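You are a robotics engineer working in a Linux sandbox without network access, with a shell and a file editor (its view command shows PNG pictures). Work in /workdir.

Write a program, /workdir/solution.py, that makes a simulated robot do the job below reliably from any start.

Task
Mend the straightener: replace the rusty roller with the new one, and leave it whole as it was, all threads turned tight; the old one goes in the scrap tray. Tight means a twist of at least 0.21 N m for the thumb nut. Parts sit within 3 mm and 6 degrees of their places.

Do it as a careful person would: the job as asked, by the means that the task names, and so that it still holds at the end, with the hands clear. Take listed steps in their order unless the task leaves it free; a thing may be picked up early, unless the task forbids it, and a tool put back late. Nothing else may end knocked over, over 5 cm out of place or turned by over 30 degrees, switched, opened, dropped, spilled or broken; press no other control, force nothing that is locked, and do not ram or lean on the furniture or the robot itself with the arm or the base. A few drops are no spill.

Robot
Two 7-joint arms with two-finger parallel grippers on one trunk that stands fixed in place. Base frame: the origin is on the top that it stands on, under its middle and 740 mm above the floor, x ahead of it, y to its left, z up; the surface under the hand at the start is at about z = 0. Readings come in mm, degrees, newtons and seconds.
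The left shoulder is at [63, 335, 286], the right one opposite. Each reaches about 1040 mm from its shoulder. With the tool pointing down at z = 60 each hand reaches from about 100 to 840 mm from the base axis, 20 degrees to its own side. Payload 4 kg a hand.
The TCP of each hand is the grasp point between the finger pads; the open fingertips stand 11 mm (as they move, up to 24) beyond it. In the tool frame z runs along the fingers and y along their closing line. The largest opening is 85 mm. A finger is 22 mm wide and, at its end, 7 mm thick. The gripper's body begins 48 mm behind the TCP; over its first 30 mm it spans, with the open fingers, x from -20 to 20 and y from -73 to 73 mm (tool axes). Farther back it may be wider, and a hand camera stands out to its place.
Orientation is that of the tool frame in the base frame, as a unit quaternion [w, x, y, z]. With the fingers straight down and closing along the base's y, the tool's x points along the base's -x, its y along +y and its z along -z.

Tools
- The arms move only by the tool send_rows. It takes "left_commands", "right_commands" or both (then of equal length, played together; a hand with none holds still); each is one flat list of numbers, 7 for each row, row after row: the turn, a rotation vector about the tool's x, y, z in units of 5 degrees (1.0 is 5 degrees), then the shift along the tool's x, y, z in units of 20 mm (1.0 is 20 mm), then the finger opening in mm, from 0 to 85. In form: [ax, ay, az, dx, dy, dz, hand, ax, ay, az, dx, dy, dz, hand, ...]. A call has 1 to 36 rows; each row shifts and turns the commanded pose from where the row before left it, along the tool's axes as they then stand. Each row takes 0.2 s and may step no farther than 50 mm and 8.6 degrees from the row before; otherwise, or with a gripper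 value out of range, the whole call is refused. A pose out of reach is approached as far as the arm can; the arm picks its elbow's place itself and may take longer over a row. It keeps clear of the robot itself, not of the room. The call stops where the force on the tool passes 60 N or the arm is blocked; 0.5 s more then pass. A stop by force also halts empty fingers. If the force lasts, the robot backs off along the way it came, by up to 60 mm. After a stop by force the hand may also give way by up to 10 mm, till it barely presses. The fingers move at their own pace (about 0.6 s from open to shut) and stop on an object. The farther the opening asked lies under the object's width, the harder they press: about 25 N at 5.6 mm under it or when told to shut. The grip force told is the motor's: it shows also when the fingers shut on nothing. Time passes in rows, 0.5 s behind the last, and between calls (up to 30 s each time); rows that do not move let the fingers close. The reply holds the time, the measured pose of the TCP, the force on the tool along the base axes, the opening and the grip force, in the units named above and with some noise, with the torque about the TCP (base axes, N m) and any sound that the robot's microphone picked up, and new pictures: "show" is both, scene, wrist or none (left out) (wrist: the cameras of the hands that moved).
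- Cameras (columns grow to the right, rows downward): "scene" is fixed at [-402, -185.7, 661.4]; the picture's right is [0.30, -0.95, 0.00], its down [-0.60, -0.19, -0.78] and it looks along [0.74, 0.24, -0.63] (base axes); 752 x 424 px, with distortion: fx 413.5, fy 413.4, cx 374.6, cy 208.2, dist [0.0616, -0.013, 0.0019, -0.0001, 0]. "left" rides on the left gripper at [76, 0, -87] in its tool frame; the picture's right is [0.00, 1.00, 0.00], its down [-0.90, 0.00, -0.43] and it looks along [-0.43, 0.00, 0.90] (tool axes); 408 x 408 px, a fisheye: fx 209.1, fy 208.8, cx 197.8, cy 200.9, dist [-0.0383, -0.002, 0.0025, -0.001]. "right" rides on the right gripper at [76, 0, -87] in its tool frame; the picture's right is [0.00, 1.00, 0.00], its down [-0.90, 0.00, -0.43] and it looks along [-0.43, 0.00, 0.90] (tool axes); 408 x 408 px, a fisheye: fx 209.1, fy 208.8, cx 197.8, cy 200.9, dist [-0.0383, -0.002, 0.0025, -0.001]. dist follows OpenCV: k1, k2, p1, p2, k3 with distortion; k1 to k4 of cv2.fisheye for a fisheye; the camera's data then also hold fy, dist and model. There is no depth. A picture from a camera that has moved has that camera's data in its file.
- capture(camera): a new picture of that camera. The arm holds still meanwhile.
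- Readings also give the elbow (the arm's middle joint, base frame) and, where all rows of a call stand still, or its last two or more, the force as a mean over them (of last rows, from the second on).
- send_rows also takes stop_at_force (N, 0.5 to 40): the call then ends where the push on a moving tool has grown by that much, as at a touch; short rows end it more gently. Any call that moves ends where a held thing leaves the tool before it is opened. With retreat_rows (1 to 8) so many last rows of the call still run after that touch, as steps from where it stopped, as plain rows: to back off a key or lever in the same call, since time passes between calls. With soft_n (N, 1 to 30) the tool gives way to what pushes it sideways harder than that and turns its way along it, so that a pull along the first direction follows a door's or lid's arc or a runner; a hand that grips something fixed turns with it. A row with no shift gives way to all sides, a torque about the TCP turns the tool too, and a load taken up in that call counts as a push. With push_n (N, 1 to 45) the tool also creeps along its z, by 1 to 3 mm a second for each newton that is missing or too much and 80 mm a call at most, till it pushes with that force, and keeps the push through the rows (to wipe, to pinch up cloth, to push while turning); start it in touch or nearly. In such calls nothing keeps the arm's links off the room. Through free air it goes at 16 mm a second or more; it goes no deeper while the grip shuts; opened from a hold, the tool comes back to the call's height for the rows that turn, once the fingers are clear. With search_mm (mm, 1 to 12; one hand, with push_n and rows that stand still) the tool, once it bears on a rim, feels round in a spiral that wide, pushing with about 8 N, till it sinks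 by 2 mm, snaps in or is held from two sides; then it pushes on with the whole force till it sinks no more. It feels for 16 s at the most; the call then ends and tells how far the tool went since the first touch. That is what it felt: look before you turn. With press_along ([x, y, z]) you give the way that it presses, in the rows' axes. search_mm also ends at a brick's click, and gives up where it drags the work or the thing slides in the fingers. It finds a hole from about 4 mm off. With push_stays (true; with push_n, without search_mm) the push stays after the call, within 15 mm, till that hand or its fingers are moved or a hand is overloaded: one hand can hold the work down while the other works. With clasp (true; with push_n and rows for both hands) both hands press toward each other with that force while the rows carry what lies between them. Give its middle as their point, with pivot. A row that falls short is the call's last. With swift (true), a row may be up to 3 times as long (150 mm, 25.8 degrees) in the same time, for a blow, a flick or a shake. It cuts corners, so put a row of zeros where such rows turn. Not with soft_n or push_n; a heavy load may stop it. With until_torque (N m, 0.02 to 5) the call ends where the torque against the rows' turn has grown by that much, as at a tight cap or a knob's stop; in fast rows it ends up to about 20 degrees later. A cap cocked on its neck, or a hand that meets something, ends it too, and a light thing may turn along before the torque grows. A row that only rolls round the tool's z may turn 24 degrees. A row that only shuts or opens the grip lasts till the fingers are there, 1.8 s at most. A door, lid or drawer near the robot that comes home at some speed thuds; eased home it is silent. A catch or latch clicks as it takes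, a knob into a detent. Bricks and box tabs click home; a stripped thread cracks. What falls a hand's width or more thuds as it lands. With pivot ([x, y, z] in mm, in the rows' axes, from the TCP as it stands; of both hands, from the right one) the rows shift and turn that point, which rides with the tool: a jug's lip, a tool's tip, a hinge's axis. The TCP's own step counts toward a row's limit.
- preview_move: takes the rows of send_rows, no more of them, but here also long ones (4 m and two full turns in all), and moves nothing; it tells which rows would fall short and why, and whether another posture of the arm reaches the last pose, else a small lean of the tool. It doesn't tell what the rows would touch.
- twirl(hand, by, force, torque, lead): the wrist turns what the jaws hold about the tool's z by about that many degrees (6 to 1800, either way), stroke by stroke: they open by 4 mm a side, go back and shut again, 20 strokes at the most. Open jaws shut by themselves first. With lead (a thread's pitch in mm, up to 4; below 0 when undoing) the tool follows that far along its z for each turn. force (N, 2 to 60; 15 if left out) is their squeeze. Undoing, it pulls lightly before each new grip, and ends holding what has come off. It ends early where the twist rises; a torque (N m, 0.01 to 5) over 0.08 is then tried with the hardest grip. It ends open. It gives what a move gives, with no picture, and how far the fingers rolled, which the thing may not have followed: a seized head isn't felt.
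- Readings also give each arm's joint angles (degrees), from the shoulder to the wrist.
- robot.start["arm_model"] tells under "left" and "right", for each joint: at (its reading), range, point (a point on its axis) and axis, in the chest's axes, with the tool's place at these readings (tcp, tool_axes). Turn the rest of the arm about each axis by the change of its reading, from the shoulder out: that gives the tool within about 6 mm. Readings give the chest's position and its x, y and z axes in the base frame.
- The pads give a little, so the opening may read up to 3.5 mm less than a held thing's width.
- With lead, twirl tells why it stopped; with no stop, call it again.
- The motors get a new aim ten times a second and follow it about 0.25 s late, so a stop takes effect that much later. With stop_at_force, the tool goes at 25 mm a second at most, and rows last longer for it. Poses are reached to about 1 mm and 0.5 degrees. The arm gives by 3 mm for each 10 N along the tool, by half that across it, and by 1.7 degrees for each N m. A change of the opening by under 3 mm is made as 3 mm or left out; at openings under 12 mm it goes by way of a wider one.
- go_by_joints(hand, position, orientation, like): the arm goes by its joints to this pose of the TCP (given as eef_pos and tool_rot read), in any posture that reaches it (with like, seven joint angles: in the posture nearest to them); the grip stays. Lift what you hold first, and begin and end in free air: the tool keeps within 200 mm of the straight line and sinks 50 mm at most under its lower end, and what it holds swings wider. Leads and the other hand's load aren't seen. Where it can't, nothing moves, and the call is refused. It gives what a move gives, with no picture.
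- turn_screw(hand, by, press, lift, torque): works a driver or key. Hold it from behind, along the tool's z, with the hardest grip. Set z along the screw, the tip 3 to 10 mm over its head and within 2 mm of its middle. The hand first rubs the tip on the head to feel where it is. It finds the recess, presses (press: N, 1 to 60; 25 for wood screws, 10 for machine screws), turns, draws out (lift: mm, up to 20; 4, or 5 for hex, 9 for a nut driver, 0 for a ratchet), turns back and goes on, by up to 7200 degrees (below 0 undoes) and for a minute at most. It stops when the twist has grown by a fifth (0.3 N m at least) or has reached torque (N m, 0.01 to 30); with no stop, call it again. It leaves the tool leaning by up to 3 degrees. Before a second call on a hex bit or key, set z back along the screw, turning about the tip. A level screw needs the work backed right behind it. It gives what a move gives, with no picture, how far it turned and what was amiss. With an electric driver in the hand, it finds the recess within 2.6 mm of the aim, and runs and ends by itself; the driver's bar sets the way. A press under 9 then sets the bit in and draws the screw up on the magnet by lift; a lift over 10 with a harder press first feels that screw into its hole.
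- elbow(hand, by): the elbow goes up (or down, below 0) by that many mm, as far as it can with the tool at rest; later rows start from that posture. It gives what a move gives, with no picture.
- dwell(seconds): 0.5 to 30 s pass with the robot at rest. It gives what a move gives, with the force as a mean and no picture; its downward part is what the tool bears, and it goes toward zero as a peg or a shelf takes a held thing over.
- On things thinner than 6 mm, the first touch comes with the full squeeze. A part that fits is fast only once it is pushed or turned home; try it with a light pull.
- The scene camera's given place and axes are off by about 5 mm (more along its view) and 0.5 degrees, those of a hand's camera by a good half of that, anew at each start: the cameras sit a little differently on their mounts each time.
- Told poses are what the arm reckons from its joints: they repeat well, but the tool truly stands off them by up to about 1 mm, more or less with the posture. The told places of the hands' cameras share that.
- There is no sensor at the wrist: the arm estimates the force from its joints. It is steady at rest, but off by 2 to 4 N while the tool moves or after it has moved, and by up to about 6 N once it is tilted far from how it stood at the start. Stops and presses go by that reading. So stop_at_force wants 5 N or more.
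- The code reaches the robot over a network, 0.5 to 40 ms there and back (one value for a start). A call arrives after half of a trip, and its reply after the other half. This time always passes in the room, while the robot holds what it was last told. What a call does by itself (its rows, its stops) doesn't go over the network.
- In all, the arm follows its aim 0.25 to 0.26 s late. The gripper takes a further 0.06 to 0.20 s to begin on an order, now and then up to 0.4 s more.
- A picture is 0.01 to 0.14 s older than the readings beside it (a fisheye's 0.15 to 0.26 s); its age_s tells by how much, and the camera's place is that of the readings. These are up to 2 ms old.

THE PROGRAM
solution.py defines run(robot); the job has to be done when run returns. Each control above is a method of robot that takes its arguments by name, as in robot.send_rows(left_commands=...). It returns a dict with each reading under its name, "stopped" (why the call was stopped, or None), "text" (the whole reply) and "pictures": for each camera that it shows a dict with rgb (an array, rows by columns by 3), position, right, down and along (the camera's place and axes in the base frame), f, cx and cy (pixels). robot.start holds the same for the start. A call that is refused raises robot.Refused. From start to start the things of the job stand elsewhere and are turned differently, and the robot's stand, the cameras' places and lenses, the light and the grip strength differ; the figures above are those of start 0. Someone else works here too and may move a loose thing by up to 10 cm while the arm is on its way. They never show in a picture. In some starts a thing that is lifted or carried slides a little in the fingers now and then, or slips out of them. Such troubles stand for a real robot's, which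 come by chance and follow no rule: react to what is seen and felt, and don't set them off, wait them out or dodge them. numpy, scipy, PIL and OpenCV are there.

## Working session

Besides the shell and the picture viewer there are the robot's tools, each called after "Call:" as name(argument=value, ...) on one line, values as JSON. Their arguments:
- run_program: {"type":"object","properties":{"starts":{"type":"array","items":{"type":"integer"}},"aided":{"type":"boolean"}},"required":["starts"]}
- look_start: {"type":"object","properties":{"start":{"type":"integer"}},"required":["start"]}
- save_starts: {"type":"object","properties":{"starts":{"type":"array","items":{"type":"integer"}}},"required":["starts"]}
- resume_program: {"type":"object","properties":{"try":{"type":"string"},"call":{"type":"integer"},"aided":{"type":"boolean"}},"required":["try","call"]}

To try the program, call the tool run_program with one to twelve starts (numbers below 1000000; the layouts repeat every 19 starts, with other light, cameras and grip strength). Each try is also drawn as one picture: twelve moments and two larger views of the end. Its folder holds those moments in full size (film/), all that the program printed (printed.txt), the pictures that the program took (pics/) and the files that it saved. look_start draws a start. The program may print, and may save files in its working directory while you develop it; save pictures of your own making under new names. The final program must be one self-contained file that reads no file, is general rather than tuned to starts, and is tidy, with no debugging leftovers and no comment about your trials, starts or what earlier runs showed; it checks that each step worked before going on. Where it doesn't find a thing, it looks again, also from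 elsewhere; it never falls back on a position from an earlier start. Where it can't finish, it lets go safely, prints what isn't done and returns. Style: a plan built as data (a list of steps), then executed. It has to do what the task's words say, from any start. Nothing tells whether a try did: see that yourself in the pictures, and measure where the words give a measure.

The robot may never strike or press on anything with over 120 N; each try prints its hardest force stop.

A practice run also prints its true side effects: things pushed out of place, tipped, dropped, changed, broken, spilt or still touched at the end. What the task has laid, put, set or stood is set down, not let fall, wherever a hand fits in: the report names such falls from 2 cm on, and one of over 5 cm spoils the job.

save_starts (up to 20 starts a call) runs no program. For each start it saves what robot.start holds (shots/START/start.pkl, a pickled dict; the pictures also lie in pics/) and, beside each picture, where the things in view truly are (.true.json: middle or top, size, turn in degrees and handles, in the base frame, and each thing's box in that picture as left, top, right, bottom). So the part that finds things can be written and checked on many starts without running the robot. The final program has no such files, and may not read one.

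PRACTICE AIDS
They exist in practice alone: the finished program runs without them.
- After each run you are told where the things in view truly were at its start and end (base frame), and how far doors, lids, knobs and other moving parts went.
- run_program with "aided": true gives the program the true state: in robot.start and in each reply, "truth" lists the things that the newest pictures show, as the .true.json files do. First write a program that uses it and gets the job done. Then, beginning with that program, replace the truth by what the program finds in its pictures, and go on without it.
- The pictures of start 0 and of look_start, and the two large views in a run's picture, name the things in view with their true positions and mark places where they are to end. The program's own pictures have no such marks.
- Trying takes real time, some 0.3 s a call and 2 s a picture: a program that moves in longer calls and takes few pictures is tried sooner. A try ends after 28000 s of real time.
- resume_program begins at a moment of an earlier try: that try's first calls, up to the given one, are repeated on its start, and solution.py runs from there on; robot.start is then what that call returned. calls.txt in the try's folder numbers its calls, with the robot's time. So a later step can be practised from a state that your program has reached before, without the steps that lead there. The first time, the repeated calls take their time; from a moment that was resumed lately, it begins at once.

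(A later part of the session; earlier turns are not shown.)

```bash
cd /workdir/dev && cat src/10_geometry.py src/20_things.py src/25_arm.py src/50_hand.py
```

```text
"""Mend the strap straightener: swap its rusty roller for the new one.

The job is the list PLAN at the end of this file. Things are found by fitting
their outlines to the pictures, moves are tried first against a model of the
bench, and each step is checked by sight or touch before the next begins.
Lengths are in mm, angles in degrees, and a pose is a 4 x 4 matrix.
"""
import itertools
from dataclasses import dataclass
from functools import cached_property, lru_cache

import cv2
import numpy as np
from scipy.spatial.transform import Rotation


class Trouble(Exception):
    """Something did not work out; another attempt may."""


# ---------------------------------------------------------------- geometry

X, Y, Z = np.eye(3)
norm = np.linalg.norm


def wrap(degrees):
    return (degrees + 180.0) % 360.0 - 180.0


def unit(vectors):
    return vectors / (norm(vectors, axis=-1, keepdims=True) + 1e-12)


def pose(position=(0, 0, 0), rotation=np.eye(3)):
    result = np.eye(4)
    result[:3, :3], result[:3, 3] = rotation, position
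    return result


def shift(x=0.0, y=0.0, z=0.0):
    return pose((x, y, z))


def turn(axis, degrees):
    x, y, z = axis
    cross = np.array([[0, -z, y], [z, 0, -x], [-y, x, 0]])
    angle = np.radians(degrees)
    return pose(rotation=np.eye(3) + np.sin(angle) * cross + (1 - np.cos(angle)) * cross @ cross)


def motion(six):
    """The pose for a shift and a rotation vector."""
    return pose(six[:3], Rotation.from_rotvec(six[3:6], degrees=True).as_matrix())


def inverse(place):
    return pose(-place[:3, :3].T @ place[:3, 3], place[:3, :3].T)


def apply(place, points):
    return np.asarray(points, float) @ place[:3, :3].T + place[:3, 3]


def nudged(place, six):
    """The pose shifted along, and turned in place about, the base axes."""
    return pose(place[:3, 3] + six[:3], motion(six)[:3, :3] @ place[:3, :3])


def rotation_between(start, end):
    """The rotation vector from one pose to the other, in the first one's axes."""
    return Rotation.from_matrix(start[:3, :3].T @ end[:3, :3]).as_rotvec(degrees=True)


def straight_line(start, end, step, step_angle):
    """Evenly spaced poses that follow start and finish with end."""
    way, rotation = end[:3, 3] - start[:3, 3], rotation_between(start, end)
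    count = int(np.ceil(max(norm(way) / step, norm(rotation) / step_angle, 1)))
    return [pose(way * share) @ start @ motion([0, 0, 0, *rotation * share])
            for share in np.arange(1, count + 1) / count]


def bearing(vector):
    return np.degrees(np.arctan2(vector[1], vector[0]))


def slope(axis):
    """The angle between an axis and straight up."""
    return np.degrees(np.arccos(np.clip(axis[2], -1, 1)))


def apart(one, other):
    """The horizontal distance between two poses."""
    return norm(one[:2, 3] - other[:2, 3])


def grid(*ranges):
    return np.stack(np.meshgrid(*ranges, indexing="ij"), -1).reshape(-1, len(ranges)).astype(float)


def rosette(*rings):
    """Level offsets: none, then so many round each ring of (radius, count)."""
    return [0 * X] + [apply(turn(Z, 360 * number / count), radius * X)
                      for radius, count in rings for number in range(count)]


def spread(half, step):
    return np.linspace(-half, half, int(np.ceil(2 * half / step)) + 1)


class Body:
    """A union of boxes and cylinders: poses, half sizes and corner radii."""

    def __init__(self, poses=(), sizes=()):
        self.poses = np.reshape(poses, (-1, 4, 4)).astype(float)
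        self.sizes = np.reshape(sizes, (-1, 4)).astype(float)

    def __add__(self, other):
        return Body(np.concatenate([self.poses, other.poses]), np.concatenate([self.sizes, other.sizes]))

    def at(self, place):
        return Body(place @ self.poses, self.sizes)

    def distances(self, points):
        """Signed distances, a row for each solid and a column for each point."""
        local = (points[None] - self.poses[:, None, :3, 3]) @ self.poses[:, :3, :3]
        x, y, z = np.moveaxis(np.abs(local) - self.sizes[:, None, :3], -1, 0)
        radius = self.sizes[:, 3:]

        def corner(a, b):
            return np.sqrt(np.maximum(a, 0) ** 2 + np.maximum(b, 0) ** 2) + np.minimum(np.maximum(a, b), 0)

        return corner(corner(x + radius, y + radius) - radius, z)

    def distance(self, points, limit=60.0):
        """Each point's signed distance from the body, up to a limit."""
        middle = points.mean(0, keepdims=True)
        near = self.distances(middle)[:, 0] < norm(points - middle, axis=1).max() + limit
        return Body(self.poses[near], self.sizes[near]).distances(points).min(0, initial=limit)

    def hides(self, points, eye):
        """Which of the points the body hides from the eye."""
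        rays, length = unit(eye - points), norm(eye - points, axis=1)
        along = np.full(len(points), 1.0)
        hidden = np.zeros(len(points), bool)
        live = np.arange(len(points))
        while len(live):
            room = self.distance(points[live] + rays[live] * along[live, None])
            hidden[live] = room < -0.3
            along[live] += np.maximum(room, 1.0 + 0.03 * along[live])
            live = live[~hidden[live] & (along[live] < length[live] - 25)]
        return hidden

    def skin(self, step):
        """Points on the surface, about a step apart."""
        points = []
        for place, (*half, radius) in zip(self.poses, self.sizes):
            cells = grid(*(spread(h, step) for h in half))
            cells = cells[(np.abs(cells) > np.array(half) - 1e-6).any(1)]
            if radius:
                cells[:, :2] = unit(cells[:, :2]) * np.abs(cells[:, :2]).max(1, keepdims=True)
            points.append(apply(place, cells))
        return np.vstack(points)


def box(*ranges):
    low, high = np.sort(ranges, axis=1).T
    return Body(pose((low + high) / 2), [*(high - low) / 2, 0])


def post(radius, low, high, x=0.0, y=0.0):
    return Body(shift(x, y, (low + high) / 2), [radius, radius, (high - low) / 2, radius])


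def rod(start, end, radius):
    """A cylinder round a line, which overhangs both ends by most of its radius."""
    way = np.subtract(end, start, dtype=float)
    side = unit(np.cross(way, [0.3, 0.9, 0.1]))
    place = pose(start + way / 2, np.column_stack([side, np.cross(unit(way), side), unit(way)]))
    return Body(place, [radius, radius, norm(way) / 2 + 0.8 * radius, radius])
# ---------------------------------------------------------------- the things

def circle(radius, lobe_depth=0.0):
    angles = np.linspace(0, 2 * np.pi, 64 if lobe_depth else int(2 * radius) + 10, endpoint=False)
    radii = radius - lobe_depth * np.sin(4 * angles) ** 2
    return np.column_stack([radii * np.cos(angles), radii * np.sin(angles)])


def rectangle(half_x, half_y, step):
    corners = np.array([(1, 1), (-1, 1), (-1, -1), (1, -1), (1, 1)]) * (half_x, half_y)
    return np.vstack([np.linspace(a, b, int(norm(b - a) / step), endpoint=False)
                      for a, b in zip(corners, corners[1:])])


def rim(polygon, height, facing, crease=False):
    """Edge samples round a polygon: point, tangent and the normals of the two faces.

    An edge counts as seen where only one of its faces looks at the camera.
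    A crease is seen wherever its flat face does.
    """
    points = np.column_stack([polygon, np.full(len(polygon), height)])
    following = np.roll(points, -1, 0)
    tangents = unit(following - points)
    flat, side = np.tile(facing * Z, (len(points), 1)), np.cross(tangents, Z)
    return np.stack([(points + following) / 2, tangents, flat, 0.01 * side - flat if crease else side], 1)


def prism(polygon, low, high):
    """Edge samples of a prism: both rims and the convex upright edges."""
    top = rim(polygon, high, 1)
    upright = [((*corner, z), Z, before, after)
               for corner, before, after in zip(polygon, np.roll(top[:, 3], 1, 0), top[:, 3])
               if np.cross(before, after)[2] > 1e-6 for z in np.arange(low + 2, high - 1, 3.5)]
    return np.vstack([top, rim(polygon, low, -1), np.reshape(upright, (-1, 4, 3))])


def bore(radius, height, facing=1, centre=(0, 0), crease=True):
    return rim(circle(radius)[::-1] + centre, height, facing, crease)


# Grips for a thing on its side or head, by their tilt: a point of the pads
# (across, and back from the tips) meets its axis at a share of its height.
STEEP_GRIPS = {90: (0, 8, 0.7), 135: (11, 0, 0.96), 180: (0, 0, 0.96)}


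@dataclass(eq=False)
class Kind:
    """A sort of thing, with its origin in the middle of its foot."""
    body: Body
    edges: np.ndarray
    colour: str
    height: float
    width: float = 0.0          # between the fingers
    hold: tuple = (0.0, 0.0)    # the heights between which the pads bear
    squeeze: float = 8.0        # how far under its width the jaws are sent
    depth: float = 0.0          # how far it goes down over its pin or stud
    lean: float = 45.0          # how far the fingers may lean against its axis
    lift: float = 42.0          # how far the hand stands off before and after
    tumbles: tuple = ()         # the slopes of its axis at which it can lie after a fall
    brass_foot: float = -1.0    # up to this height it is yellow
    spins: tuple = (0,)         # the turns about its axis that look much alike
    least_fit: float = 0.45     # how well its outline has to fit a picture from close by

    @cached_property
    def skin(self):
        return self.body.skin(5.0 if self.height < 32 else 10.0)

    @property
    def opening(self):
        return round(self.width + 14 if self.width > 20 else 36)

    def resting(self, angle):
        """Its pose when it lies on the origin with its axis at this slope."""
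        place = turn(Y, angle) @ shift(z=-self.height / 2)
        return shift(z=-apply(place, self.edges[:, 0])[:, 2].min()) @ place

    @cached_property
    def attitudes(self):
        """The poses in which it can lie on the origin."""
        return [turn(Z, yaw) @ self.resting(angle) for angle in (0, *self.tumbles)
                for yaw in (range(0, 360, 20) if angle % 180 else [0])]

    def grip(self, tilt):
        """The thing's pose in the tool frame when the fingers lean so far against its axis."""
        if abs(tilt) in STEEP_GRIPS:
            across, back, share = STEEP_GRIPS[abs(tilt)]
            on_pad = shift(across * np.sign(tilt), 0, finger_reach(self.width) - back)
            return on_pad @ inverse(pointing_down(share * self.height * Z, 0, tilt))
        tips = self.hold[0] + 11 * abs(np.sin(np.radians(tilt)))
        middle = (tips + self.hold[1]) / 2
        beyond = (middle - tips) / np.cos(np.radians(tilt)) - finger_reach(self.width)
        return inverse(pointing_down(middle * Z, 0, tilt) @ shift(z=beyond))

    @cached_property
    def makeshift_grips(self):
        """Grips at many tilts and off the pads' middle, as long as the pads still bear on its widest part."""
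        pad = box((-11, 11), (-1, 1), (-14, finger_reach(self.width)))
        widest = grid([-2, 2], [0], [self.hold[1] - 1.5])
        grips = [self.grip(tilt) @ shift(aside) for tilt in spread(45, 7.5) for aside in (-7.5, 0, 7.5)]
        return [grip for grip in grips if pad.distance(apply(grip, widest)).max() < 0]


def ring(radius, hole, height, colour, tips, **handling):
    deep = height > hole
    edges = np.vstack([prism(circle(radius - 0.2), 0.4, height - 0.4),
                       bore(hole, height, crease=deep), bore(hole, 0, -1, crease=deep)])
    return Kind(post(radius, 0, height), edges, colour, height, 2 * radius, (tips, height), **handling)


# Places and heights in the straightener's frame: origin on the bench, x along it.
PINS = ((-37, -22), (37, -22), (-74, 22), (0, 22), (74, 22))
STUDS = ((-112, -22), (112, -22))
BASE_TOP, ROLLER_TOP, PLATE_SEAT, PLATE_TOP, WASHER_TOP = 20.0, 50.0, 59.5, 67.5, 72.5
PIN_TOP, STUD_TOP = 68.0, 83.0
THREAD_PITCH, THREAD_LENGTH = 1.25, 8.5
TRAY_FLOOR = 4.0

WASHER = ring(12.0, 5.3, 5.0, "black", tips=0.8, depth=STUD_TOP - PLATE_TOP, lean=8)
COLLAR = ring(13.0, 6.3, 9.0, "yellow", tips=1.5, depth=PIN_TOP - ROLLER_TOP, lean=15)
NEW_ROLLER, RUSTY_ROLLER = (
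    ring(20.0, 6.3, 30.0, colour, tips=9.0, depth=PIN_TOP - BASE_TOP, lean=90, lift=70, tumbles=(90,))
    for colour in ("steel", "rust"))
NUT = Kind(post(10, 0, 12.5) + post(14.7, 12.5, 24.5),
           np.vstack([prism(circle(10), 0, 12.5), prism(circle(16.2, 1.7), 12.5, 24.5), bore(4.2, 0, -1)]),
           "black", 24.5, width=32.5, hold=(9.0, 24.5), depth=THREAD_LENGTH, lean=180,
           tumbles=(60, 90, 180), brass_foot=11.0, spins=(0, 15, 30))
PLATE = Kind(box((-128, 128), (-38, 38), (0, 8)) + box((-30, 30), (-7, 7), (8, 34)),
             np.vstack([prism(rectangle(128, 38, 4), 0, 8)]
                       + [bore(7.0, 8, centre=pin, crease=False) for pin in PINS]),
             "yellow", 34.0, width=14.0, hold=(12.0, 34.0), squeeze=14.0, depth=STUD_TOP - PLATE_SEAT,
             lift=46, least_fit=0.8)
TRAY = Kind(sum((box((57.5 * side, 63.5 * side), (-50, 50), (1, 34))
                 + box((-60, 60), (47.5 * side, 53.5 * side), (1, 34)) for side in (-1, 1)),
                box((-63.5, 63.5), (-53.5, 53.5), (1, TRAY_FLOOR))),
            np.vstack([rim(rectangle(63, 53, 5), 34, 1), rim(rectangle(63, 53, 5), 1, -1)]),
            "red", 35.0, spins=(0, -6, 6, 90))

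SHEET = shift(0, -96, 0) @ turn(X, 63) @ shift(0, 148, 0)
LEAFLET = Kind(box((-210, 210), (-148, 148), (-12, 0)).at(SHEET)
               + box((-210, 210), (-30, 97), (0, 110)) + box((-210, 210), (20, 70), (110, 210)),
               rim(rectangle(210, 148, 10), 0, 1, crease=True) @ SHEET[:3, :3].T
               + np.outer([1, 0, 0, 0], SHEET[:3, 3]), "paper", 265.0)

FRAME = sum([post(5.5, 0, PIN_TOP, *pin) for pin in PINS]
            + [post(9, 0, PLATE_SEAT, *stud) + post(4, 0, STUD_TOP, *stud) for stud in STUDS],
            box((-135, 135), (-48, 48), (0, BASE_TOP)) + box((-158, 158), (-12, 12), (0, 7)))
MAST = (post(55, -20, 95) + box((-120, 74), (-28, 28), (85, 118))
        + rod((0, 0, 112), (-200, 0, 800), 22) + box((-290, -130), (-90, 90), (760, 900))
        + box((5, 115), (275, 385), (-20, 3)) + box((5, 115), (-385, -275), (-20, 3)))
MAST_MARGIN = rod((-84, 0, 400), (-200, 0, 800), 70)


@dataclass(eq=False)
class Thing:
    """One thing on the bench, and what is known of it."""
    name: str
    kind: Kind
    place: np.ndarray = None    # where it was last seen or left
    seat: np.ndarray = None     # its place in the straightener
    seated: bool = False
    lost: bool = True
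    fallen: bool = False        # it may lie on anything, any way up

    def carried_to(self, place):
        self.place = place
        self.seated = self.seated and place[2, 3] - self.seat[2, 3] < self.kind.depth + 3

    def went_missing(self):
        self.seated, self.lost, self.fallen = False, True, True

    def found_at(self, place):
        self.place, self.lost, self.fallen = place, False, False
        if self.seat is not None and apart(place, self.seat) < 6 and slope(place[:3, 2]) < 4:
            self.seated = abs(place[2, 3] - self.seat[2, 3]) < (THREAD_LENGTH + 3 if self.kind is NUT else 2)
        if self.seated:
            self.place = self.seat


def finger_reach(opening):
    """How far the fingertips stand beyond the TCP."""
    return np.sqrt(57.15 ** 2 - (opening / 2 - 5.3) ** 2) - 33.0


@lru_cache(maxsize=None)
def gripper(opening):
    """The hand in the tool frame: its body, and points on its fingers and on the rest."""
    tip, inner, span = finger_reach(opening), opening / 2, 63 + opening / 8.5
    fingers = Body()
    rest = (box((-18, 18), (-span, span), (-90, -48)) + post(39, -142, -68) + post(37, -230, -142)
            + box((35, 70), (-45, 45), (-163, -140))
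            + box((-14, 14), (-14, 14), (-28, 0)).at(shift(76, 0, -87) @ turn(Y, -25.5)))
    for side in (-1, 1):
        fingers += box((-11, 11), (side * inner, side * (inner + 7.5)), (tip - 38, tip))
        fingers += box((-6, 6), (side * inner, side * (inner + 13)), (tip - 38, tip - 12))
        rest += box((-17, 17), (side * inner, side * (inner + 31)), (tip - 72, tip - 36))
    return fingers + rest, fingers.skin(6.0), rest.skin(15.0)
# ---------------------------------------------------------------- kinematics

def pointing_down(position, azimuth, tilt=0.0):
    """A tool pose with the camera on the side of the azimuth; a tilt swings the fingers that way."""
    return pose(position) @ turn(Z, azimuth) @ turn(X, 180) @ turn(Y, tilt)


def level_reach(height):
    """How far from its foot an arm reaches with ease, pointing down at this height."""
    return 700 - 0.3 * height


def way_out(tool):
    """The way in which the tool draws back: straight up if it is nearly upright, else along its fingers."""
    return Z if slope(-tool[:3, 2]) < 12 else -tool[:3, 2]


def backed_off(tool, distance):
    return pose(distance * way_out(tool)) @ tool


def turned(tool, axis, degrees):
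    """The tool carried round the upright line through a place."""
    return pose(axis[:3, 3]) @ turn(Z, degrees) @ pose(-axis[:3, 3]) @ tool


def turning(tool, axis, degrees):
    """The steps of such a turn, slow enough for the wrist to make it without swinging the elbow."""
    count = int(np.ceil(abs(degrees) / 8.0))
    return [turned(tool, axis, degrees * done / count) for done in range(1, count + 1)]


class Arm:
    """The joints of one arm."""

    def __init__(self, start, side):
        model = start["arm_model"][side]
        chest = pose(start["chest position"], np.transpose(start["chest axes"]))
        self.rest, self.limits = np.array(model["at"]), np.array(model["range"])
        self.points = apply(chest, model["point"])
        self.axes = unit(np.array(model["axis"]) @ chest[:3, :3].T)
        self.tool = chest @ pose(model["tcp"], Rotation.from_matrix(np.transpose(model["tool_axes"])).as_matrix())
        self.foot = self.points[0] * (1, 1, 0)
        self.column = post(51, -20, 335, *self.foot[:2])

    def posture(self, joints):
        """A point on each joint's axis, those axes, and the pose of the tool."""
        moved, points, axes = np.eye(4), [], []
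        for point, axis, angle in zip(self.points, self.axes, joints - self.rest):
            points.append(moved[:3, :3] @ point + moved[:3, 3])
            axes.append(moved[:3, :3] @ axis)
            step = turn(axis, angle)
            step[:3, 3] = point - step[:3, :3] @ point
            moved = moved @ step
        return np.array(points), np.array(axes), moved @ self.tool

    def solve(self, tool):
        """The joint angles that reach this tool pose with the elbow up, or None."""
        wrist = apply(tool @ inverse(self.tool), self.points[5])
        if not 200 < norm((wrist - self.foot)[:2]) or norm(wrist - self.points[1]) > 745:
            return None
        joints = np.array([bearing(wrist - self.foot) * self.axes[0, 2], 30, 0, 100, 0, 50, 0])
        _, axes, reached = self.posture(joints)
        joints[6] = bearing([reached[:3, 0] @ tool[:3, 0], np.cross(reached[:3, 0], tool[:3, 0]) @ axes[6]])
        free = [0, 1, 3, 4, 5, 6]
        for _ in range(15):
            points, axes, reached = self.posture(joints)
            error = np.concatenate([(tool - reached)[:3, 3] / 300,
                                    reached[:3, :3] @ np.radians(rotation_between(reached, tool))])
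            if norm(error) < 2e-3:
                joints = wrap(joints)
                within = (joints > self.limits[:, 0] + 5) & (joints < self.limits[:, 1] - 5)
                return joints if within.all() and joints[3] > 16 else None
            jacobian = np.hstack([np.cross(axes, reached[:3, 3] - points) / 300, axes])[free]
            step = np.linalg.solve(jacobian @ jacobian.T + 1e-3 * np.eye(6), jacobian @ error)
            joints[free] += np.degrees(step * min(1, 0.5 / np.abs(step).max()))
        return None

    def links(self, joints):
        """Points along the upper arm and the forearm."""
        shoulder, elbow, wrist = self.posture(joints)[0][[1, 3, 5]]
        return np.vstack([np.linspace(shoulder, elbow, 12)[4:], np.linspace(elbow, wrist, 9)])

    def body(self, joints, opening):
        points, _, tool = self.posture(joints)
        return (self.column + rod(points[1], points[3], 52) + rod(points[3], points[5], 48)
                + rod(points[5], points[6], 40) + gripper(round(opening))[0].at(tool))
# ---------------------------------------------------------------- the hands

class Hand:
    """One arm with its gripper: what it was last told, what it reads and what it holds."""

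    def __init__(self, robot, side, readings):
        self.robot, self.side, self.readings = robot, side, readings
        self.arm = Arm(robot.start, side)
        self.aim = self.commanded = self.tool
        self.opening = 85.0
        self.held, self.grip = None, None   # a thing, and its pose in the tool frame
        self.parked = False
        self.mishaps = 0                    # each one widens the margins for later moves

    def read(self, name):
        return np.array(self.readings[f"{self.side}_{name}"], float)

    @property
    def tool(self):
        return pose(self.read("eef_pos"), Rotation.from_quat(np.roll(self.read("tool_rot"), -1)).as_matrix())

    @property
    def gap(self):
        return float(self.read("finger_gap"))

    @property
    def twist(self):
        """The clockwise twist, seen from above, that the tool exerts (N m, with an unknown offset)."""
        return self.read("ft_torque")[2]

    @property
    def joints(self):
        return self.read("joint angles")

    @property
    def body(self):
        return self.arm.body(self.joints, self.gap)

    def note(self, reply, aim):
        """Take in the reply to a move towards this aim; return why it stopped, if it did."""
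        self.readings.update(reply)
        short = any("out of reach" in key for key in reply)
        self.aim = aim
        if reply["stopped"] or short:
            self.aim = self.commanded = self.tool
        if self.held:
            self.held.carried_to(self.tool @ self.grip)
            if self.gap < self.opening + 2.5 or "left the tool" in str(reply["stopped"]):
                thing, self.held = self.held, None
                thing.went_missing()
                raise Trouble(f"the {thing.name} slipped out of the fingers")
        if "left the tool" in str(reply["stopped"]):
            raise Trouble(f"the {self.side} hand has lost its hold")
        if short and norm(self.tool[:3, 3] - aim[:3, 3]) > 5:
            self.mishaps += 1
            raise Trouble(f"the {self.side} arm fell short of its aim")
        return reply["stopped"]

    def row_to(self, target):
        """The next row. The robot takes whole tenths of a mm, so each row makes up for the last one's rounding."""
        six = np.round([*(inverse(self.commanded) @ target)[:3, 3], *rotation_between(self.commanded, target)], 1)
        self.commanded = self.commanded @ motion(six)
        return [*six[3:] / 5, *six[:3] / 20, self.opening]

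    def follow(self, steps, **limits):
        """Play steps, each a tool pose or an opening; return whether one of the limits ended them."""
        for first in range(0, len(steps), 36):
            rows, start, aim = [], self.aim, self.aim
            for step in steps[first:first + 36]:
                if np.ndim(step) == 0:
                    self.opening, step = float(step), aim
                rows += self.row_to(step)
                aim = step
            commands = {f"{self.side}_commands": np.round(rows, 5).tolist()}
            stopped = self.note(self.robot.send_rows(**commands, **limits), aim)
            if stopped and not limits:
                self.recoil(start)
            if stopped:
                return True
        return False

    def recoil(self, start):
        """Draw back from something that was met unawares on the way from the start."""
        self.mishaps += 1
        self.follow(straight_line(self.aim, start, 15, 4)[:3], stop_at_force=40)
        raise Trouble(f"the {self.side} arm met something")

    def move(self, target):
        if not np.allclose(target, self.aim, atol=0.002):
            self.follow(straight_line(self.aim, target, 30, 8))

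    def set_opening(self, opening):
        if opening != self.opening:
            self.follow([opening])

    def let_go(self, kind):
        self.follow([kind.opening, *straight_line(self.aim, backed_off(self.aim, kind.lift), 15, 2)])

    def feel(self, target, force, beyond=0.0, slow=4.0):
        """Go down to the target and so far beyond it, or till something pushes back.

        The last stretch is slow. Returns how far short of the target the touch came, or None.
        """
        above = (self.aim - target)[:3, 3] @ way_out(target)
        self.move(backed_off(target, above))
        near = backed_off(target, min(slow, above))
        steps = straight_line(self.aim, near, 5, 2) + straight_line(near, backed_off(target, -beyond), 1.8, 2)
        stopped = self.follow(steps, stop_at_force=force)
        short = (self.tool - target)[:3, 3] @ way_out(target)
        if not stopped and short + beyond < 3:
            return None
        self.aim = backed_off(target, short)
        if stopped:
            self.commanded = self.aim
        return short

    def swing(self, target, joints, splits=3):
        """Go to the target by the joints and end in this posture, in shorter legs if the robot refuses."""
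        start, orientation = self.aim, np.roll(Rotation.from_matrix(target[:3, :3]).as_quat(), 1)
        try:
            reply = self.robot.go_by_joints(hand=self.side, position=target[:3, 3].tolist(),
                                            orientation=orientation.tolist(), like=joints.tolist())
        except self.robot.Refused:
            if splits:
                halfway = (self.joints + joints) / 2
                self.swing(self.arm.posture(halfway)[2], halfway, splits - 1)
                self.swing(target, joints, splits - 1)
            else:
                self.move(target)
        else:
            self.commanded = target
            if self.note(reply, target):
                self.recoil(start)

    def rest(self, seconds=0.5):
        self.note(self.robot.dwell(seconds=seconds), self.aim)
```

```bash
cd /workdir/dev && cat src/30_vision.py src/40_finding.py
```

```text
# ---------------------------------------------------------------- vision

# Colours as log(red / green) and log(blue / green) against the bench's, with their spreads.
COLOURS = {
    "bench": ((0.0, 0.0), (0.11, 0.11)),
    "black": ((0.15, -0.14), (0.24, 0.32)),
    "steel": ((0.12, -0.13), (0.22, 0.27)),
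    "paper": ((0.16, -0.18), (0.12, 0.13)),
    "yellow": ((0.35, -1.15), (0.34, 0.8)),
    "rust": ((0.72, -0.5), (0.36, 0.42)),
    "red": ((0.85, -0.22), (0.52, 0.36)),
}


def likeness(colour, chroma):
    middle, width = COLOURS[colour]
    square = (((chroma - middle) / width) ** 2).sum(-1)
    return np.float32(1 / (1 + square * square * square))


class Picture:
    """One camera picture, with the pose of the camera and the bench's colour in it."""

    def __init__(self, data, bench, correction, robot):
        self.lens, self.robot = data, robot
        self.told = pose(data["position"], np.column_stack([data["right"], data["down"], data["along"]]))
        self.camera = self.told @ correction
        self.rgb = cv2.GaussianBlur(np.asarray(data["rgb"], np.float32), (0, 0), 0.9)
        self.bench = self.bluest_ahead() if bench is None else bench

    @property
    def eye(self):
        return self.camera[:3, 3]

    def project(self, points):
        x, y, z = np.moveaxis((points - self.eye) @ self.camera[:3, :3], -1, 0)
        k = self.lens.get("dist", np.zeros(5))
        if self.lens.get("model") == "fisheye":
            off_axis = np.sqrt(x * x + y * y) + 1e-9
            angle = np.minimum(np.arctan2(off_axis, z), 1.5)
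            scale = angle * np.polyval([*k[::-1], 1], angle * angle) / off_axis
            u, v = x * scale, y * scale
        else:
            a, b = np.clip([x / np.maximum(z, 1e-3), y / np.maximum(z, 1e-3)], -1.3, 1.3)
            square = a * a + b * b
            scale = np.polyval([k[4], k[1], k[0], 1], np.minimum(square, 1.7))
            u = a * scale + 2 * k[2] * a * b + k[3] * (square + 2 * a * a)
            v = b * scale + 2 * k[3] * a * b + k[2] * (square + 2 * b * b)
        return np.stack([self.lens["cx"] + self.lens["f"] * u,
                         self.lens["cy"] + self.lens.get("fy", self.lens["f"]) * v], -1)

    def scale(self, points):
        """About how many pixels a mm takes up at the points."""
        return self.lens["f"] / norm(points - self.eye, axis=-1)

    @staticmethod
    def sample(image, pixels, interpolation=cv2.INTER_LINEAR):
        count = pixels.size // 2
        block = np.zeros((count // 256 + 1, 256, 2), np.float32)
        block.reshape(-1, 2)[:count] = pixels.reshape(-1, 2)
        values = cv2.remap(image, block, None, interpolation)
        return values.reshape(len(block) * 256, -1)[:count].reshape(pixels.shape[:-1] + image.shape[2:])

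    def at(self, image, points):
        return self.sample(image, self.project(points))

    @cached_property
    def field(self):
        """1 inside the field of view, 0 outside."""
        rows, columns = np.indices(self.rgb.shape[:2])
        inside = np.zeros(self.rgb.shape[:2], np.float32)
        inside[3:-3, 3:-3] = 1
        if self.lens.get("model") == "fisheye":
            inside *= np.hypot(columns - self.lens["cx"], rows - self.lens["cy"]) < 1.03 * self.lens["f"]
        return inside

    @cached_property
    def clear(self):
        """1 where the picture shows something other than the robot, else 0."""
        clear = self.field.copy()
        for place, size in zip(self.robot.poses, self.robot.sizes):
            points = Body(place, size).skin(40.0)
            points = points[unit(points - self.eye) @ self.camera[:3, 2] > 0.4]
            if len(points) > 2 and norm(points - self.eye, axis=1).min() > 25:
                cv2.fillConvexPoly(clear, cv2.convexHull(self.project(points).round().astype(np.int32)), 0)
        return clear

    @cached_property
    def chroma(self):
        logs = np.log(self.rgb + 4)
        return logs[..., ::2] - logs[..., 1:2]

    def bluest_ahead(self):
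        """The colour of the bluest part of what lies before the robot, which is the bench."""
        points = grid(np.arange(100, 700, 15), spread(350, 15), [0])
        colours = self.at(self.chroma, points[self.at(self.clear, points) > 0.99])
        blueness = colours @ (-1, 1)
        return np.median(colours[blueness > np.percentile(blueness, 90) - 0.17], 0)

    def likeness(self, colour):
        """Near 1 where the picture has this colour, else near 0. "print" stands for sharp detail."""
        if colour == "print":
            return cv2.dilate(np.float32(norm(self.edge_directions, axis=-1) > 0.8), np.ones((9, 9)))
        return likeness(colour, self.chroma - self.bench)

    @cached_property
    def gradients(self):
        """Colour gradients along the columns and the rows, in units of the grain."""
        across = cv2.Scharr(self.rgb, cv2.CV_32F, 1, 0)
        down = cv2.Scharr(self.rgb, cv2.CV_32F, 0, 1)
        grain = np.sqrt(np.percentile((across ** 2 + down ** 2).sum(-1)[self.field > 0], 35)) + 4
        return across / grain, down / grain

    @cached_property
    def edge_directions(self):
        """Cosine and sine of twice the edges' direction, fading where there is no edge."""
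        across, down = self.gradients
        xx, yy, xy = (across ** 2).sum(-1), (down ** 2).sum(-1), (across * down).sum(-1)
        return np.dstack([xx - yy, 2 * xy]) * (self.field / (xx + yy + 4))[..., None]

    def shows(self, points, blockers=Body()):
        """Which points are in the field of view and not behind the robot or the blockers."""
        shown = self.at(self.field, points) > 0.99
        shown[shown] = ~(blockers + self.robot).hides(points[shown], self.eye)
        return shown


class Outline:
    """The part of a thing's outline that a picture should show, were the thing at this place."""

    def __init__(self, picture, kind, place, blockers=Body()):
        points, _, face, other_face = np.moveaxis(kind.edges, 1, 0)
        sight = apply(inverse(place), picture.eye) - points
        edges = kind.edges[(face * sight).sum(1) * (other_face * sight).sum(1) < 0]
        shown = picture.shows(apply(place, edges[:, 0]), blockers + kind.body.at(place))
        self.picture, self.place, self.share = picture, place, shown.sum() / max(len(shown), 1)
        self.points, tangents, face, other_face = np.moveaxis(edges[shown], 1, 0)
        self.pixels, ahead, outside = picture.project(apply(place, [
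            self.points, self.points + 0.3 * tangents, self.points + 0.3 * unit(face + other_face)]))
        normals = unit(ahead - self.pixels)[:, ::-1] * (1, -1)
        self.normals = normals * np.sign((normals * (outside - self.pixels)).sum(1, keepdims=True))

    def best_shift(self, shifts):
        """The shift at which the picture's edges best run along the outline, and how well they do."""
        if self.share < 0.2:
            return shifts[0], 0.0
        u, v = self.normals.T
        found = self.picture.at(self.picture.edge_directions, apply(self.place, self.points) + shifts[:, None])
        scores = (found * np.column_stack([u * u - v * v, 2 * u * v])).sum(-1).mean(1)
        return shifts[scores.argmax()], scores.max() * min(1.0, self.share + 0.4)

    def edge_offsets(self, reach):
        """How many pixels outward the picture's edge lies at each point, and how clear it is (0 to 1)."""
        steps = np.arange(-reach - 0.5, reach + 0.75, 0.5)
        pixels = self.pixels[:, None] + steps[:, None] * self.normals[:, None]
        across, down = (Picture.sample(image, pixels, cv2.INTER_CUBIC) for image in self.picture.gradients)
        u, v = self.normals.T[..., None, None]
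        steep, askew = norm(across * u + down * v, axis=-1), norm(across * v - down * u, axis=-1)
        before, middle, after = steep[:, :-2], steep[:, 1:-1], steep[:, 2:]
        peaks = np.maximum(middle - askew[:, 1:-1], 0) * (middle >= before) * (middle > after)
        best = np.arange(len(peaks)), (np.sqrt(peaks) * np.exp(-0.5 * (steps[1:-1] / reach) ** 2)).argmax(1)
        bend = np.maximum(2 * middle - before - after, 1e-6)
        fine = np.clip(0.25 * (after - before) / bend, -0.25, 0.25)
        return steps[1:-1][best[1]] + fine[best], peaks[best] ** 4 / (peaks[best] ** 4 + 4)

    def quality(self):
        """The share of the outline that lies on an edge of the picture."""
        if self.share < 0.2:
            return 0.0
        offsets, clearness = self.edge_offsets(2.5)
        return float(np.mean(clearness / (1 + (offsets / 1.3) ** 4))) * min(1.0, self.share + 0.55)


def fit_outlines(kind, pictures, places_for, freedom, blockers=Body(), reaches=(4, 3, 2)):
    """The values for which places_for(values), one place a picture, lays the outline on the edges.

    freedom tells for each value how far it is expected to stray from zero.
    One more value takes up the swelling of bright things by blur.
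    """
    freedom = np.append(freedom, 0.3)
    free = np.flatnonzero(freedom)
    values = np.zeros(len(freedom))
    for reach in reaches:
        outlines = [Outline(picture, kind, place, blockers)
                    for picture, place in zip(pictures, places_for(values[:-1]))]
        offsets, clearness = np.hstack([outline.edge_offsets(reach) for outline in outlines])

        def outward(trial):
            return trial[-1] + np.concatenate([
                ((line.picture.project(apply(place, line.points)) - line.pixels) * line.normals).sum(1)
                for line, place in zip(outlines, places_for(trial[:-1]))])

        now = outward(values)
        slopes = np.column_stack([(outward(values + 0.01 * row) - now) / 0.01 for row in np.eye(len(values))[free]])
        stiffness = 1 / freedom[free] ** 2
        step = np.zeros(len(free))
        for scale in (reach, reach / 2, reach / 3, reach / 3):
            weights = clearness / (1 + ((offsets - now - slopes @ step) / scale) ** 2) ** 2
            step = np.linalg.solve(slopes.T * weights @ slopes + np.diag(stiffness),
                                   slopes.T @ (weights * (offsets - now)) - stiffness * values[free])
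        values[free] += step
    return values[:-1]


def refine(kind, pictures, place, blockers=Body(), freedom=(5, 5, 0, 0, 0, 20), reaches=(4, 3, 2)):
    """A better place for a thing that is roughly known, and the quality of the fit."""
    values = fit_outlines(kind, pictures, lambda six: [nudged(place, six)] * len(pictures),
                          freedom, blockers, reaches)
    place = nudged(place, values)
    outlines = [Outline(picture, kind, place, blockers) for picture in pictures]
    return place, np.average([line.quality() for line in outlines], weights=[line.share + 1e-6 for line in outlines])


def colour_match(kind, picture, place, blockers=Body()):
    """How well the picture has the thing's colour where the thing would be."""
    points = np.random.default_rng(0).permutation(kind.skin)[:400]
    points = points[picture.shows(apply(place, points), blockers + kind.body.at(place))]
    brass, match = points[:, 2] < kind.brass_foot, 0.0
    for colour, part in ((kind.colour, points[~brass]), ("yellow", points[brass])):
        if len(part) > 4:
            chroma = picture.at(picture.chroma, apply(place, 0.75 * part + 0.25 * part.mean(0)))
            match += likeness(colour, np.median(chroma, 0) - picture.bench) * len(part) / len(points)
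    return match
# ---------------------------------------------------------------- finding things

CELL = 8.0
MAP_AXES = np.arange(-400, 1300, CELL), np.arange(-1000, 1000, CELL)
MAP_SHAPE = tuple(map(len, MAP_AXES))
MAP = grid(*MAP_AXES, [0])


def from_above(pictures, colour, height):
    """A map of one level: 1 where the pictures have this colour, -1 where another, 0 where unseen."""
    total, count = np.zeros(len(MAP), np.float32), np.zeros(len(MAP), np.float32)
    for picture in pictures:
        pixels = picture.project(MAP + height * Z)
        seen = picture.sample(picture.clear, pixels)
        total += seen * (2 * picture.sample(picture.likeness(colour), pixels) - 1)
        count += seen
    return (total / np.maximum(count, 1)).reshape(MAP_SHAPE)


def match_pattern(pictures, pattern, level):
    """The place at which a pattern of (colour, weight, points) best fits the pictures."""
    yaws = np.arange(0, 360, 5)
    scores = np.zeros((len(yaws), *MAP_SHAPE), np.float32)
    for colour, weight, points in pattern:
        for height in set(points[:, 2]):
            layer = from_above(pictures, colour, level + height) * weight / len(points)
            for score, yaw in zip(scores, yaws):
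                for offset in apply(turn(Z, yaw), points[points[:, 2] == height]):
                    score += np.roll(layer, -np.round(offset[:2] / CELL).astype(int), (0, 1))
    best_yaw, cell = divmod(scores.argmax(), len(MAP))
    return pose(MAP[cell] + level * Z) @ turn(Z, yaws[best_yaw])


def flat_pattern(colour, half_x, half_y, height):
    around = rectangle(half_x + 16, half_y + 16, 25)
    return [(colour, 1.0, grid(spread(half_x - 6, 25), spread(half_y - 6, 25), [height])),
            (colour, -0.5, np.column_stack([around, np.full(len(around), height)]))]


PATTERNS = {
    PLATE: flat_pattern("yellow", 128, 38, 6),
    TRAY: flat_pattern("red", 65, 55, 20),
    LEAFLET: [("paper", 1.0, apply(SHEET, grid(spread(200, 40), [-136, -50, 50, 136], [0]))),
              ("paper", -0.3, apply(SHEET, grid([-238, -222, 222, 238], [-136, -50, 50], [0]))),
              ("print", 0.7, apply(SHEET, grid(spread(160, 40), [-100, -50, 50, 120], [0]))),
              ("bench", 0.6, grid(spread(200, 50), [-110, -125], [0]))],
}


def surest(findings):
    return max(findings, key=lambda finding: finding[1])


def find_large(kind, pictures, level, blockers=Body()):
    """Where the plate, the tray or the leaflet most likely is, and how sure that is (0 to 1)."""
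    guess = match_pattern(pictures, PATTERNS[kind], level)
    place, _ = surest(refine(kind, pictures, guess @ turn(Z, spin), blockers, (5, 5, 0, 0, 0, 3), (6, 5, 3))
                      for spin in kind.spins)
    own = [refine(kind, [picture], place, blockers, (4, 4, 4, 0, 0, 1), (6, 3, 2)) for picture in pictures]
    return place, max(quality * colour_match(kind, picture, fitted, blockers)
                      for picture, (fitted, quality) in zip(pictures, own))


def find_askew(kind, pictures, place, blockers):
    """How a thing lies that may lean on something at about this place, and how sure that is (0 to 1)."""
    reaches = (12, 9, 6, 4, 3, 2) if kind is PLATE else (5, 4, 3, 2)
    return surest(refine(kind, pictures, shift(z=rise) @ place, blockers, (8, 8, 15, 20, 20, 20), reaches)
                  for rise in np.array([-1, 0, 1, 2]) * kind.height / 2)


def bench_outline(pictures, level):
    """The convex polygon round the robot's feet and what is seen of the bench."""
    seen = np.uint8(np.max([from_above([picture], "bench", level) for picture in pictures], 0) > 0.3)
    seen = cv2.morphologyEx(seen, cv2.MORPH_OPEN, np.ones((5, 5)))
    _, labels = cv2.connectedComponents(cv2.dilate(seen, np.ones((13, 13))))
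    main = labels == np.bincount(labels[seen > 0], minlength=1).argmax()
    points = np.vstack([MAP[(main & (seen > 0)).ravel(), :2], [(-60, 0), (0, -390), (0, 390)]])
    return cv2.convexHull(np.float32(points))[:, 0].astype(float)


def depth_inside(polygon, points):
    """How far each point lies inside a convex polygon, seen from above."""
    inward = unit(np.roll(polygon, -1, 0) - polygon)[:, ::-1] * (-1, 1)
    return (points[:, :2] @ inward.T - (polygon * inward).sum(1)).min(1)


def find_near(kind, picture, place, blockers, reach=12.0):
    """Where a thing is that should be within reach of this place, and how sure that is (0 to 1)."""
    shifts = grid(spread(reach, 1.5), spread(reach, 1.5), [0])
    found = []
    for spin in kind.spins:
        guess = place @ turn(Z, spin)
        offset, _ = Outline(picture, kind, guess, blockers).best_shift(shifts)
        found.append(refine(kind, [picture], pose(offset) @ guess, blockers, reaches=(3, 2, 2)))
    place, quality = surest(found)
    return place, quality * (0.6 + 0.4 * colour_match(kind, picture, place, blockers))


def can_lie(kind, place, blockers, level):
    """Whether there is room for the thing at this place, and something under its middle."""
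    points = apply(place, kind.skin)
    under = np.array([[*points.mean(0)[:2], points[:, 2].min() - 2.5]])
    borne = under[0, 2] < level or blockers.distance(under)[0] < 0
    return borne and blockers.distance(0.7 * points + 0.3 * points.mean(0)).min() > 0


def guesses_in(picture, kind, places, blockers, level):
    """The few best matches of a thing's outline, for each way up, within 20 mm of any of these places."""
    places = np.reshape(places, (-1, 4, 4))
    middles = places[:, :3] @ (0, 0, kind.height / 2, 1)
    detail = picture.at(picture.likeness("print") * picture.clear,
                        middles[:, None] + grid([-14, 0, 14], [-14, 0, 14], [0]))
    large_enough = picture.scale(middles) * kind.width > np.where(places[:, 2, 2] > 0.99, 9, 17)
    shifts = grid(spread(20, 2.5), spread(20, 2.5), [0])
    matches = {}
    for place in places[large_enough & (detail.max(1) > 0.5)]:
        offset, score = Outline(picture, kind, place, blockers).best_shift(shifts)
        guess = pose(offset) @ place
        if score > 0.3 and can_lie(kind, guess, blockers, level):
            score *= Outline(picture, kind, guess, blockers).share
            matches.setdefault(round(slope(place[:3, 2])), []).append((guess, score))
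    for group in matches.values():
        yield from (guess for guess, _ in sorted(group, key=lambda match: -match[1])[:4])


def judge(kind, pictures, guess, blockers):
    """Where near the guess the pictures show a small part, and how sure they are together (0 to 1)."""
    scales = np.array([picture.scale(guess[:3, 3]) for picture in pictures])
    slacks = 4 + 5 / scales
    found = [find_near(kind, picture, guess, blockers, slack) for picture, slack in zip(pictures, slacks)]
    sures, strays = np.transpose([(sure, apart(place, guess)) for place, sure in found])
    shares = np.array([Outline(picture, kind, guess, blockers).share for picture in pictures])
    weights = (scales * shares) ** 2
    votes = weights * sures / (1 + (strays / slacks) ** 6) / (weights.sum() + (4 / kind.width) ** 2)
    return found[votes.argmax()][0], votes.sum() * min(1.0, shares.max() + 0.2)


def find_small(kind, pictures, guesses, blockers):
    """The best of these guesses at a small part's place, and how sure it is (0 to 1)."""
    best = None, 0.0
    for guess in guesses:
        best = surest([best, judge(kind, pictures, guess, blockers)])
        if best[1] > 0.8:
            break
    return best
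```

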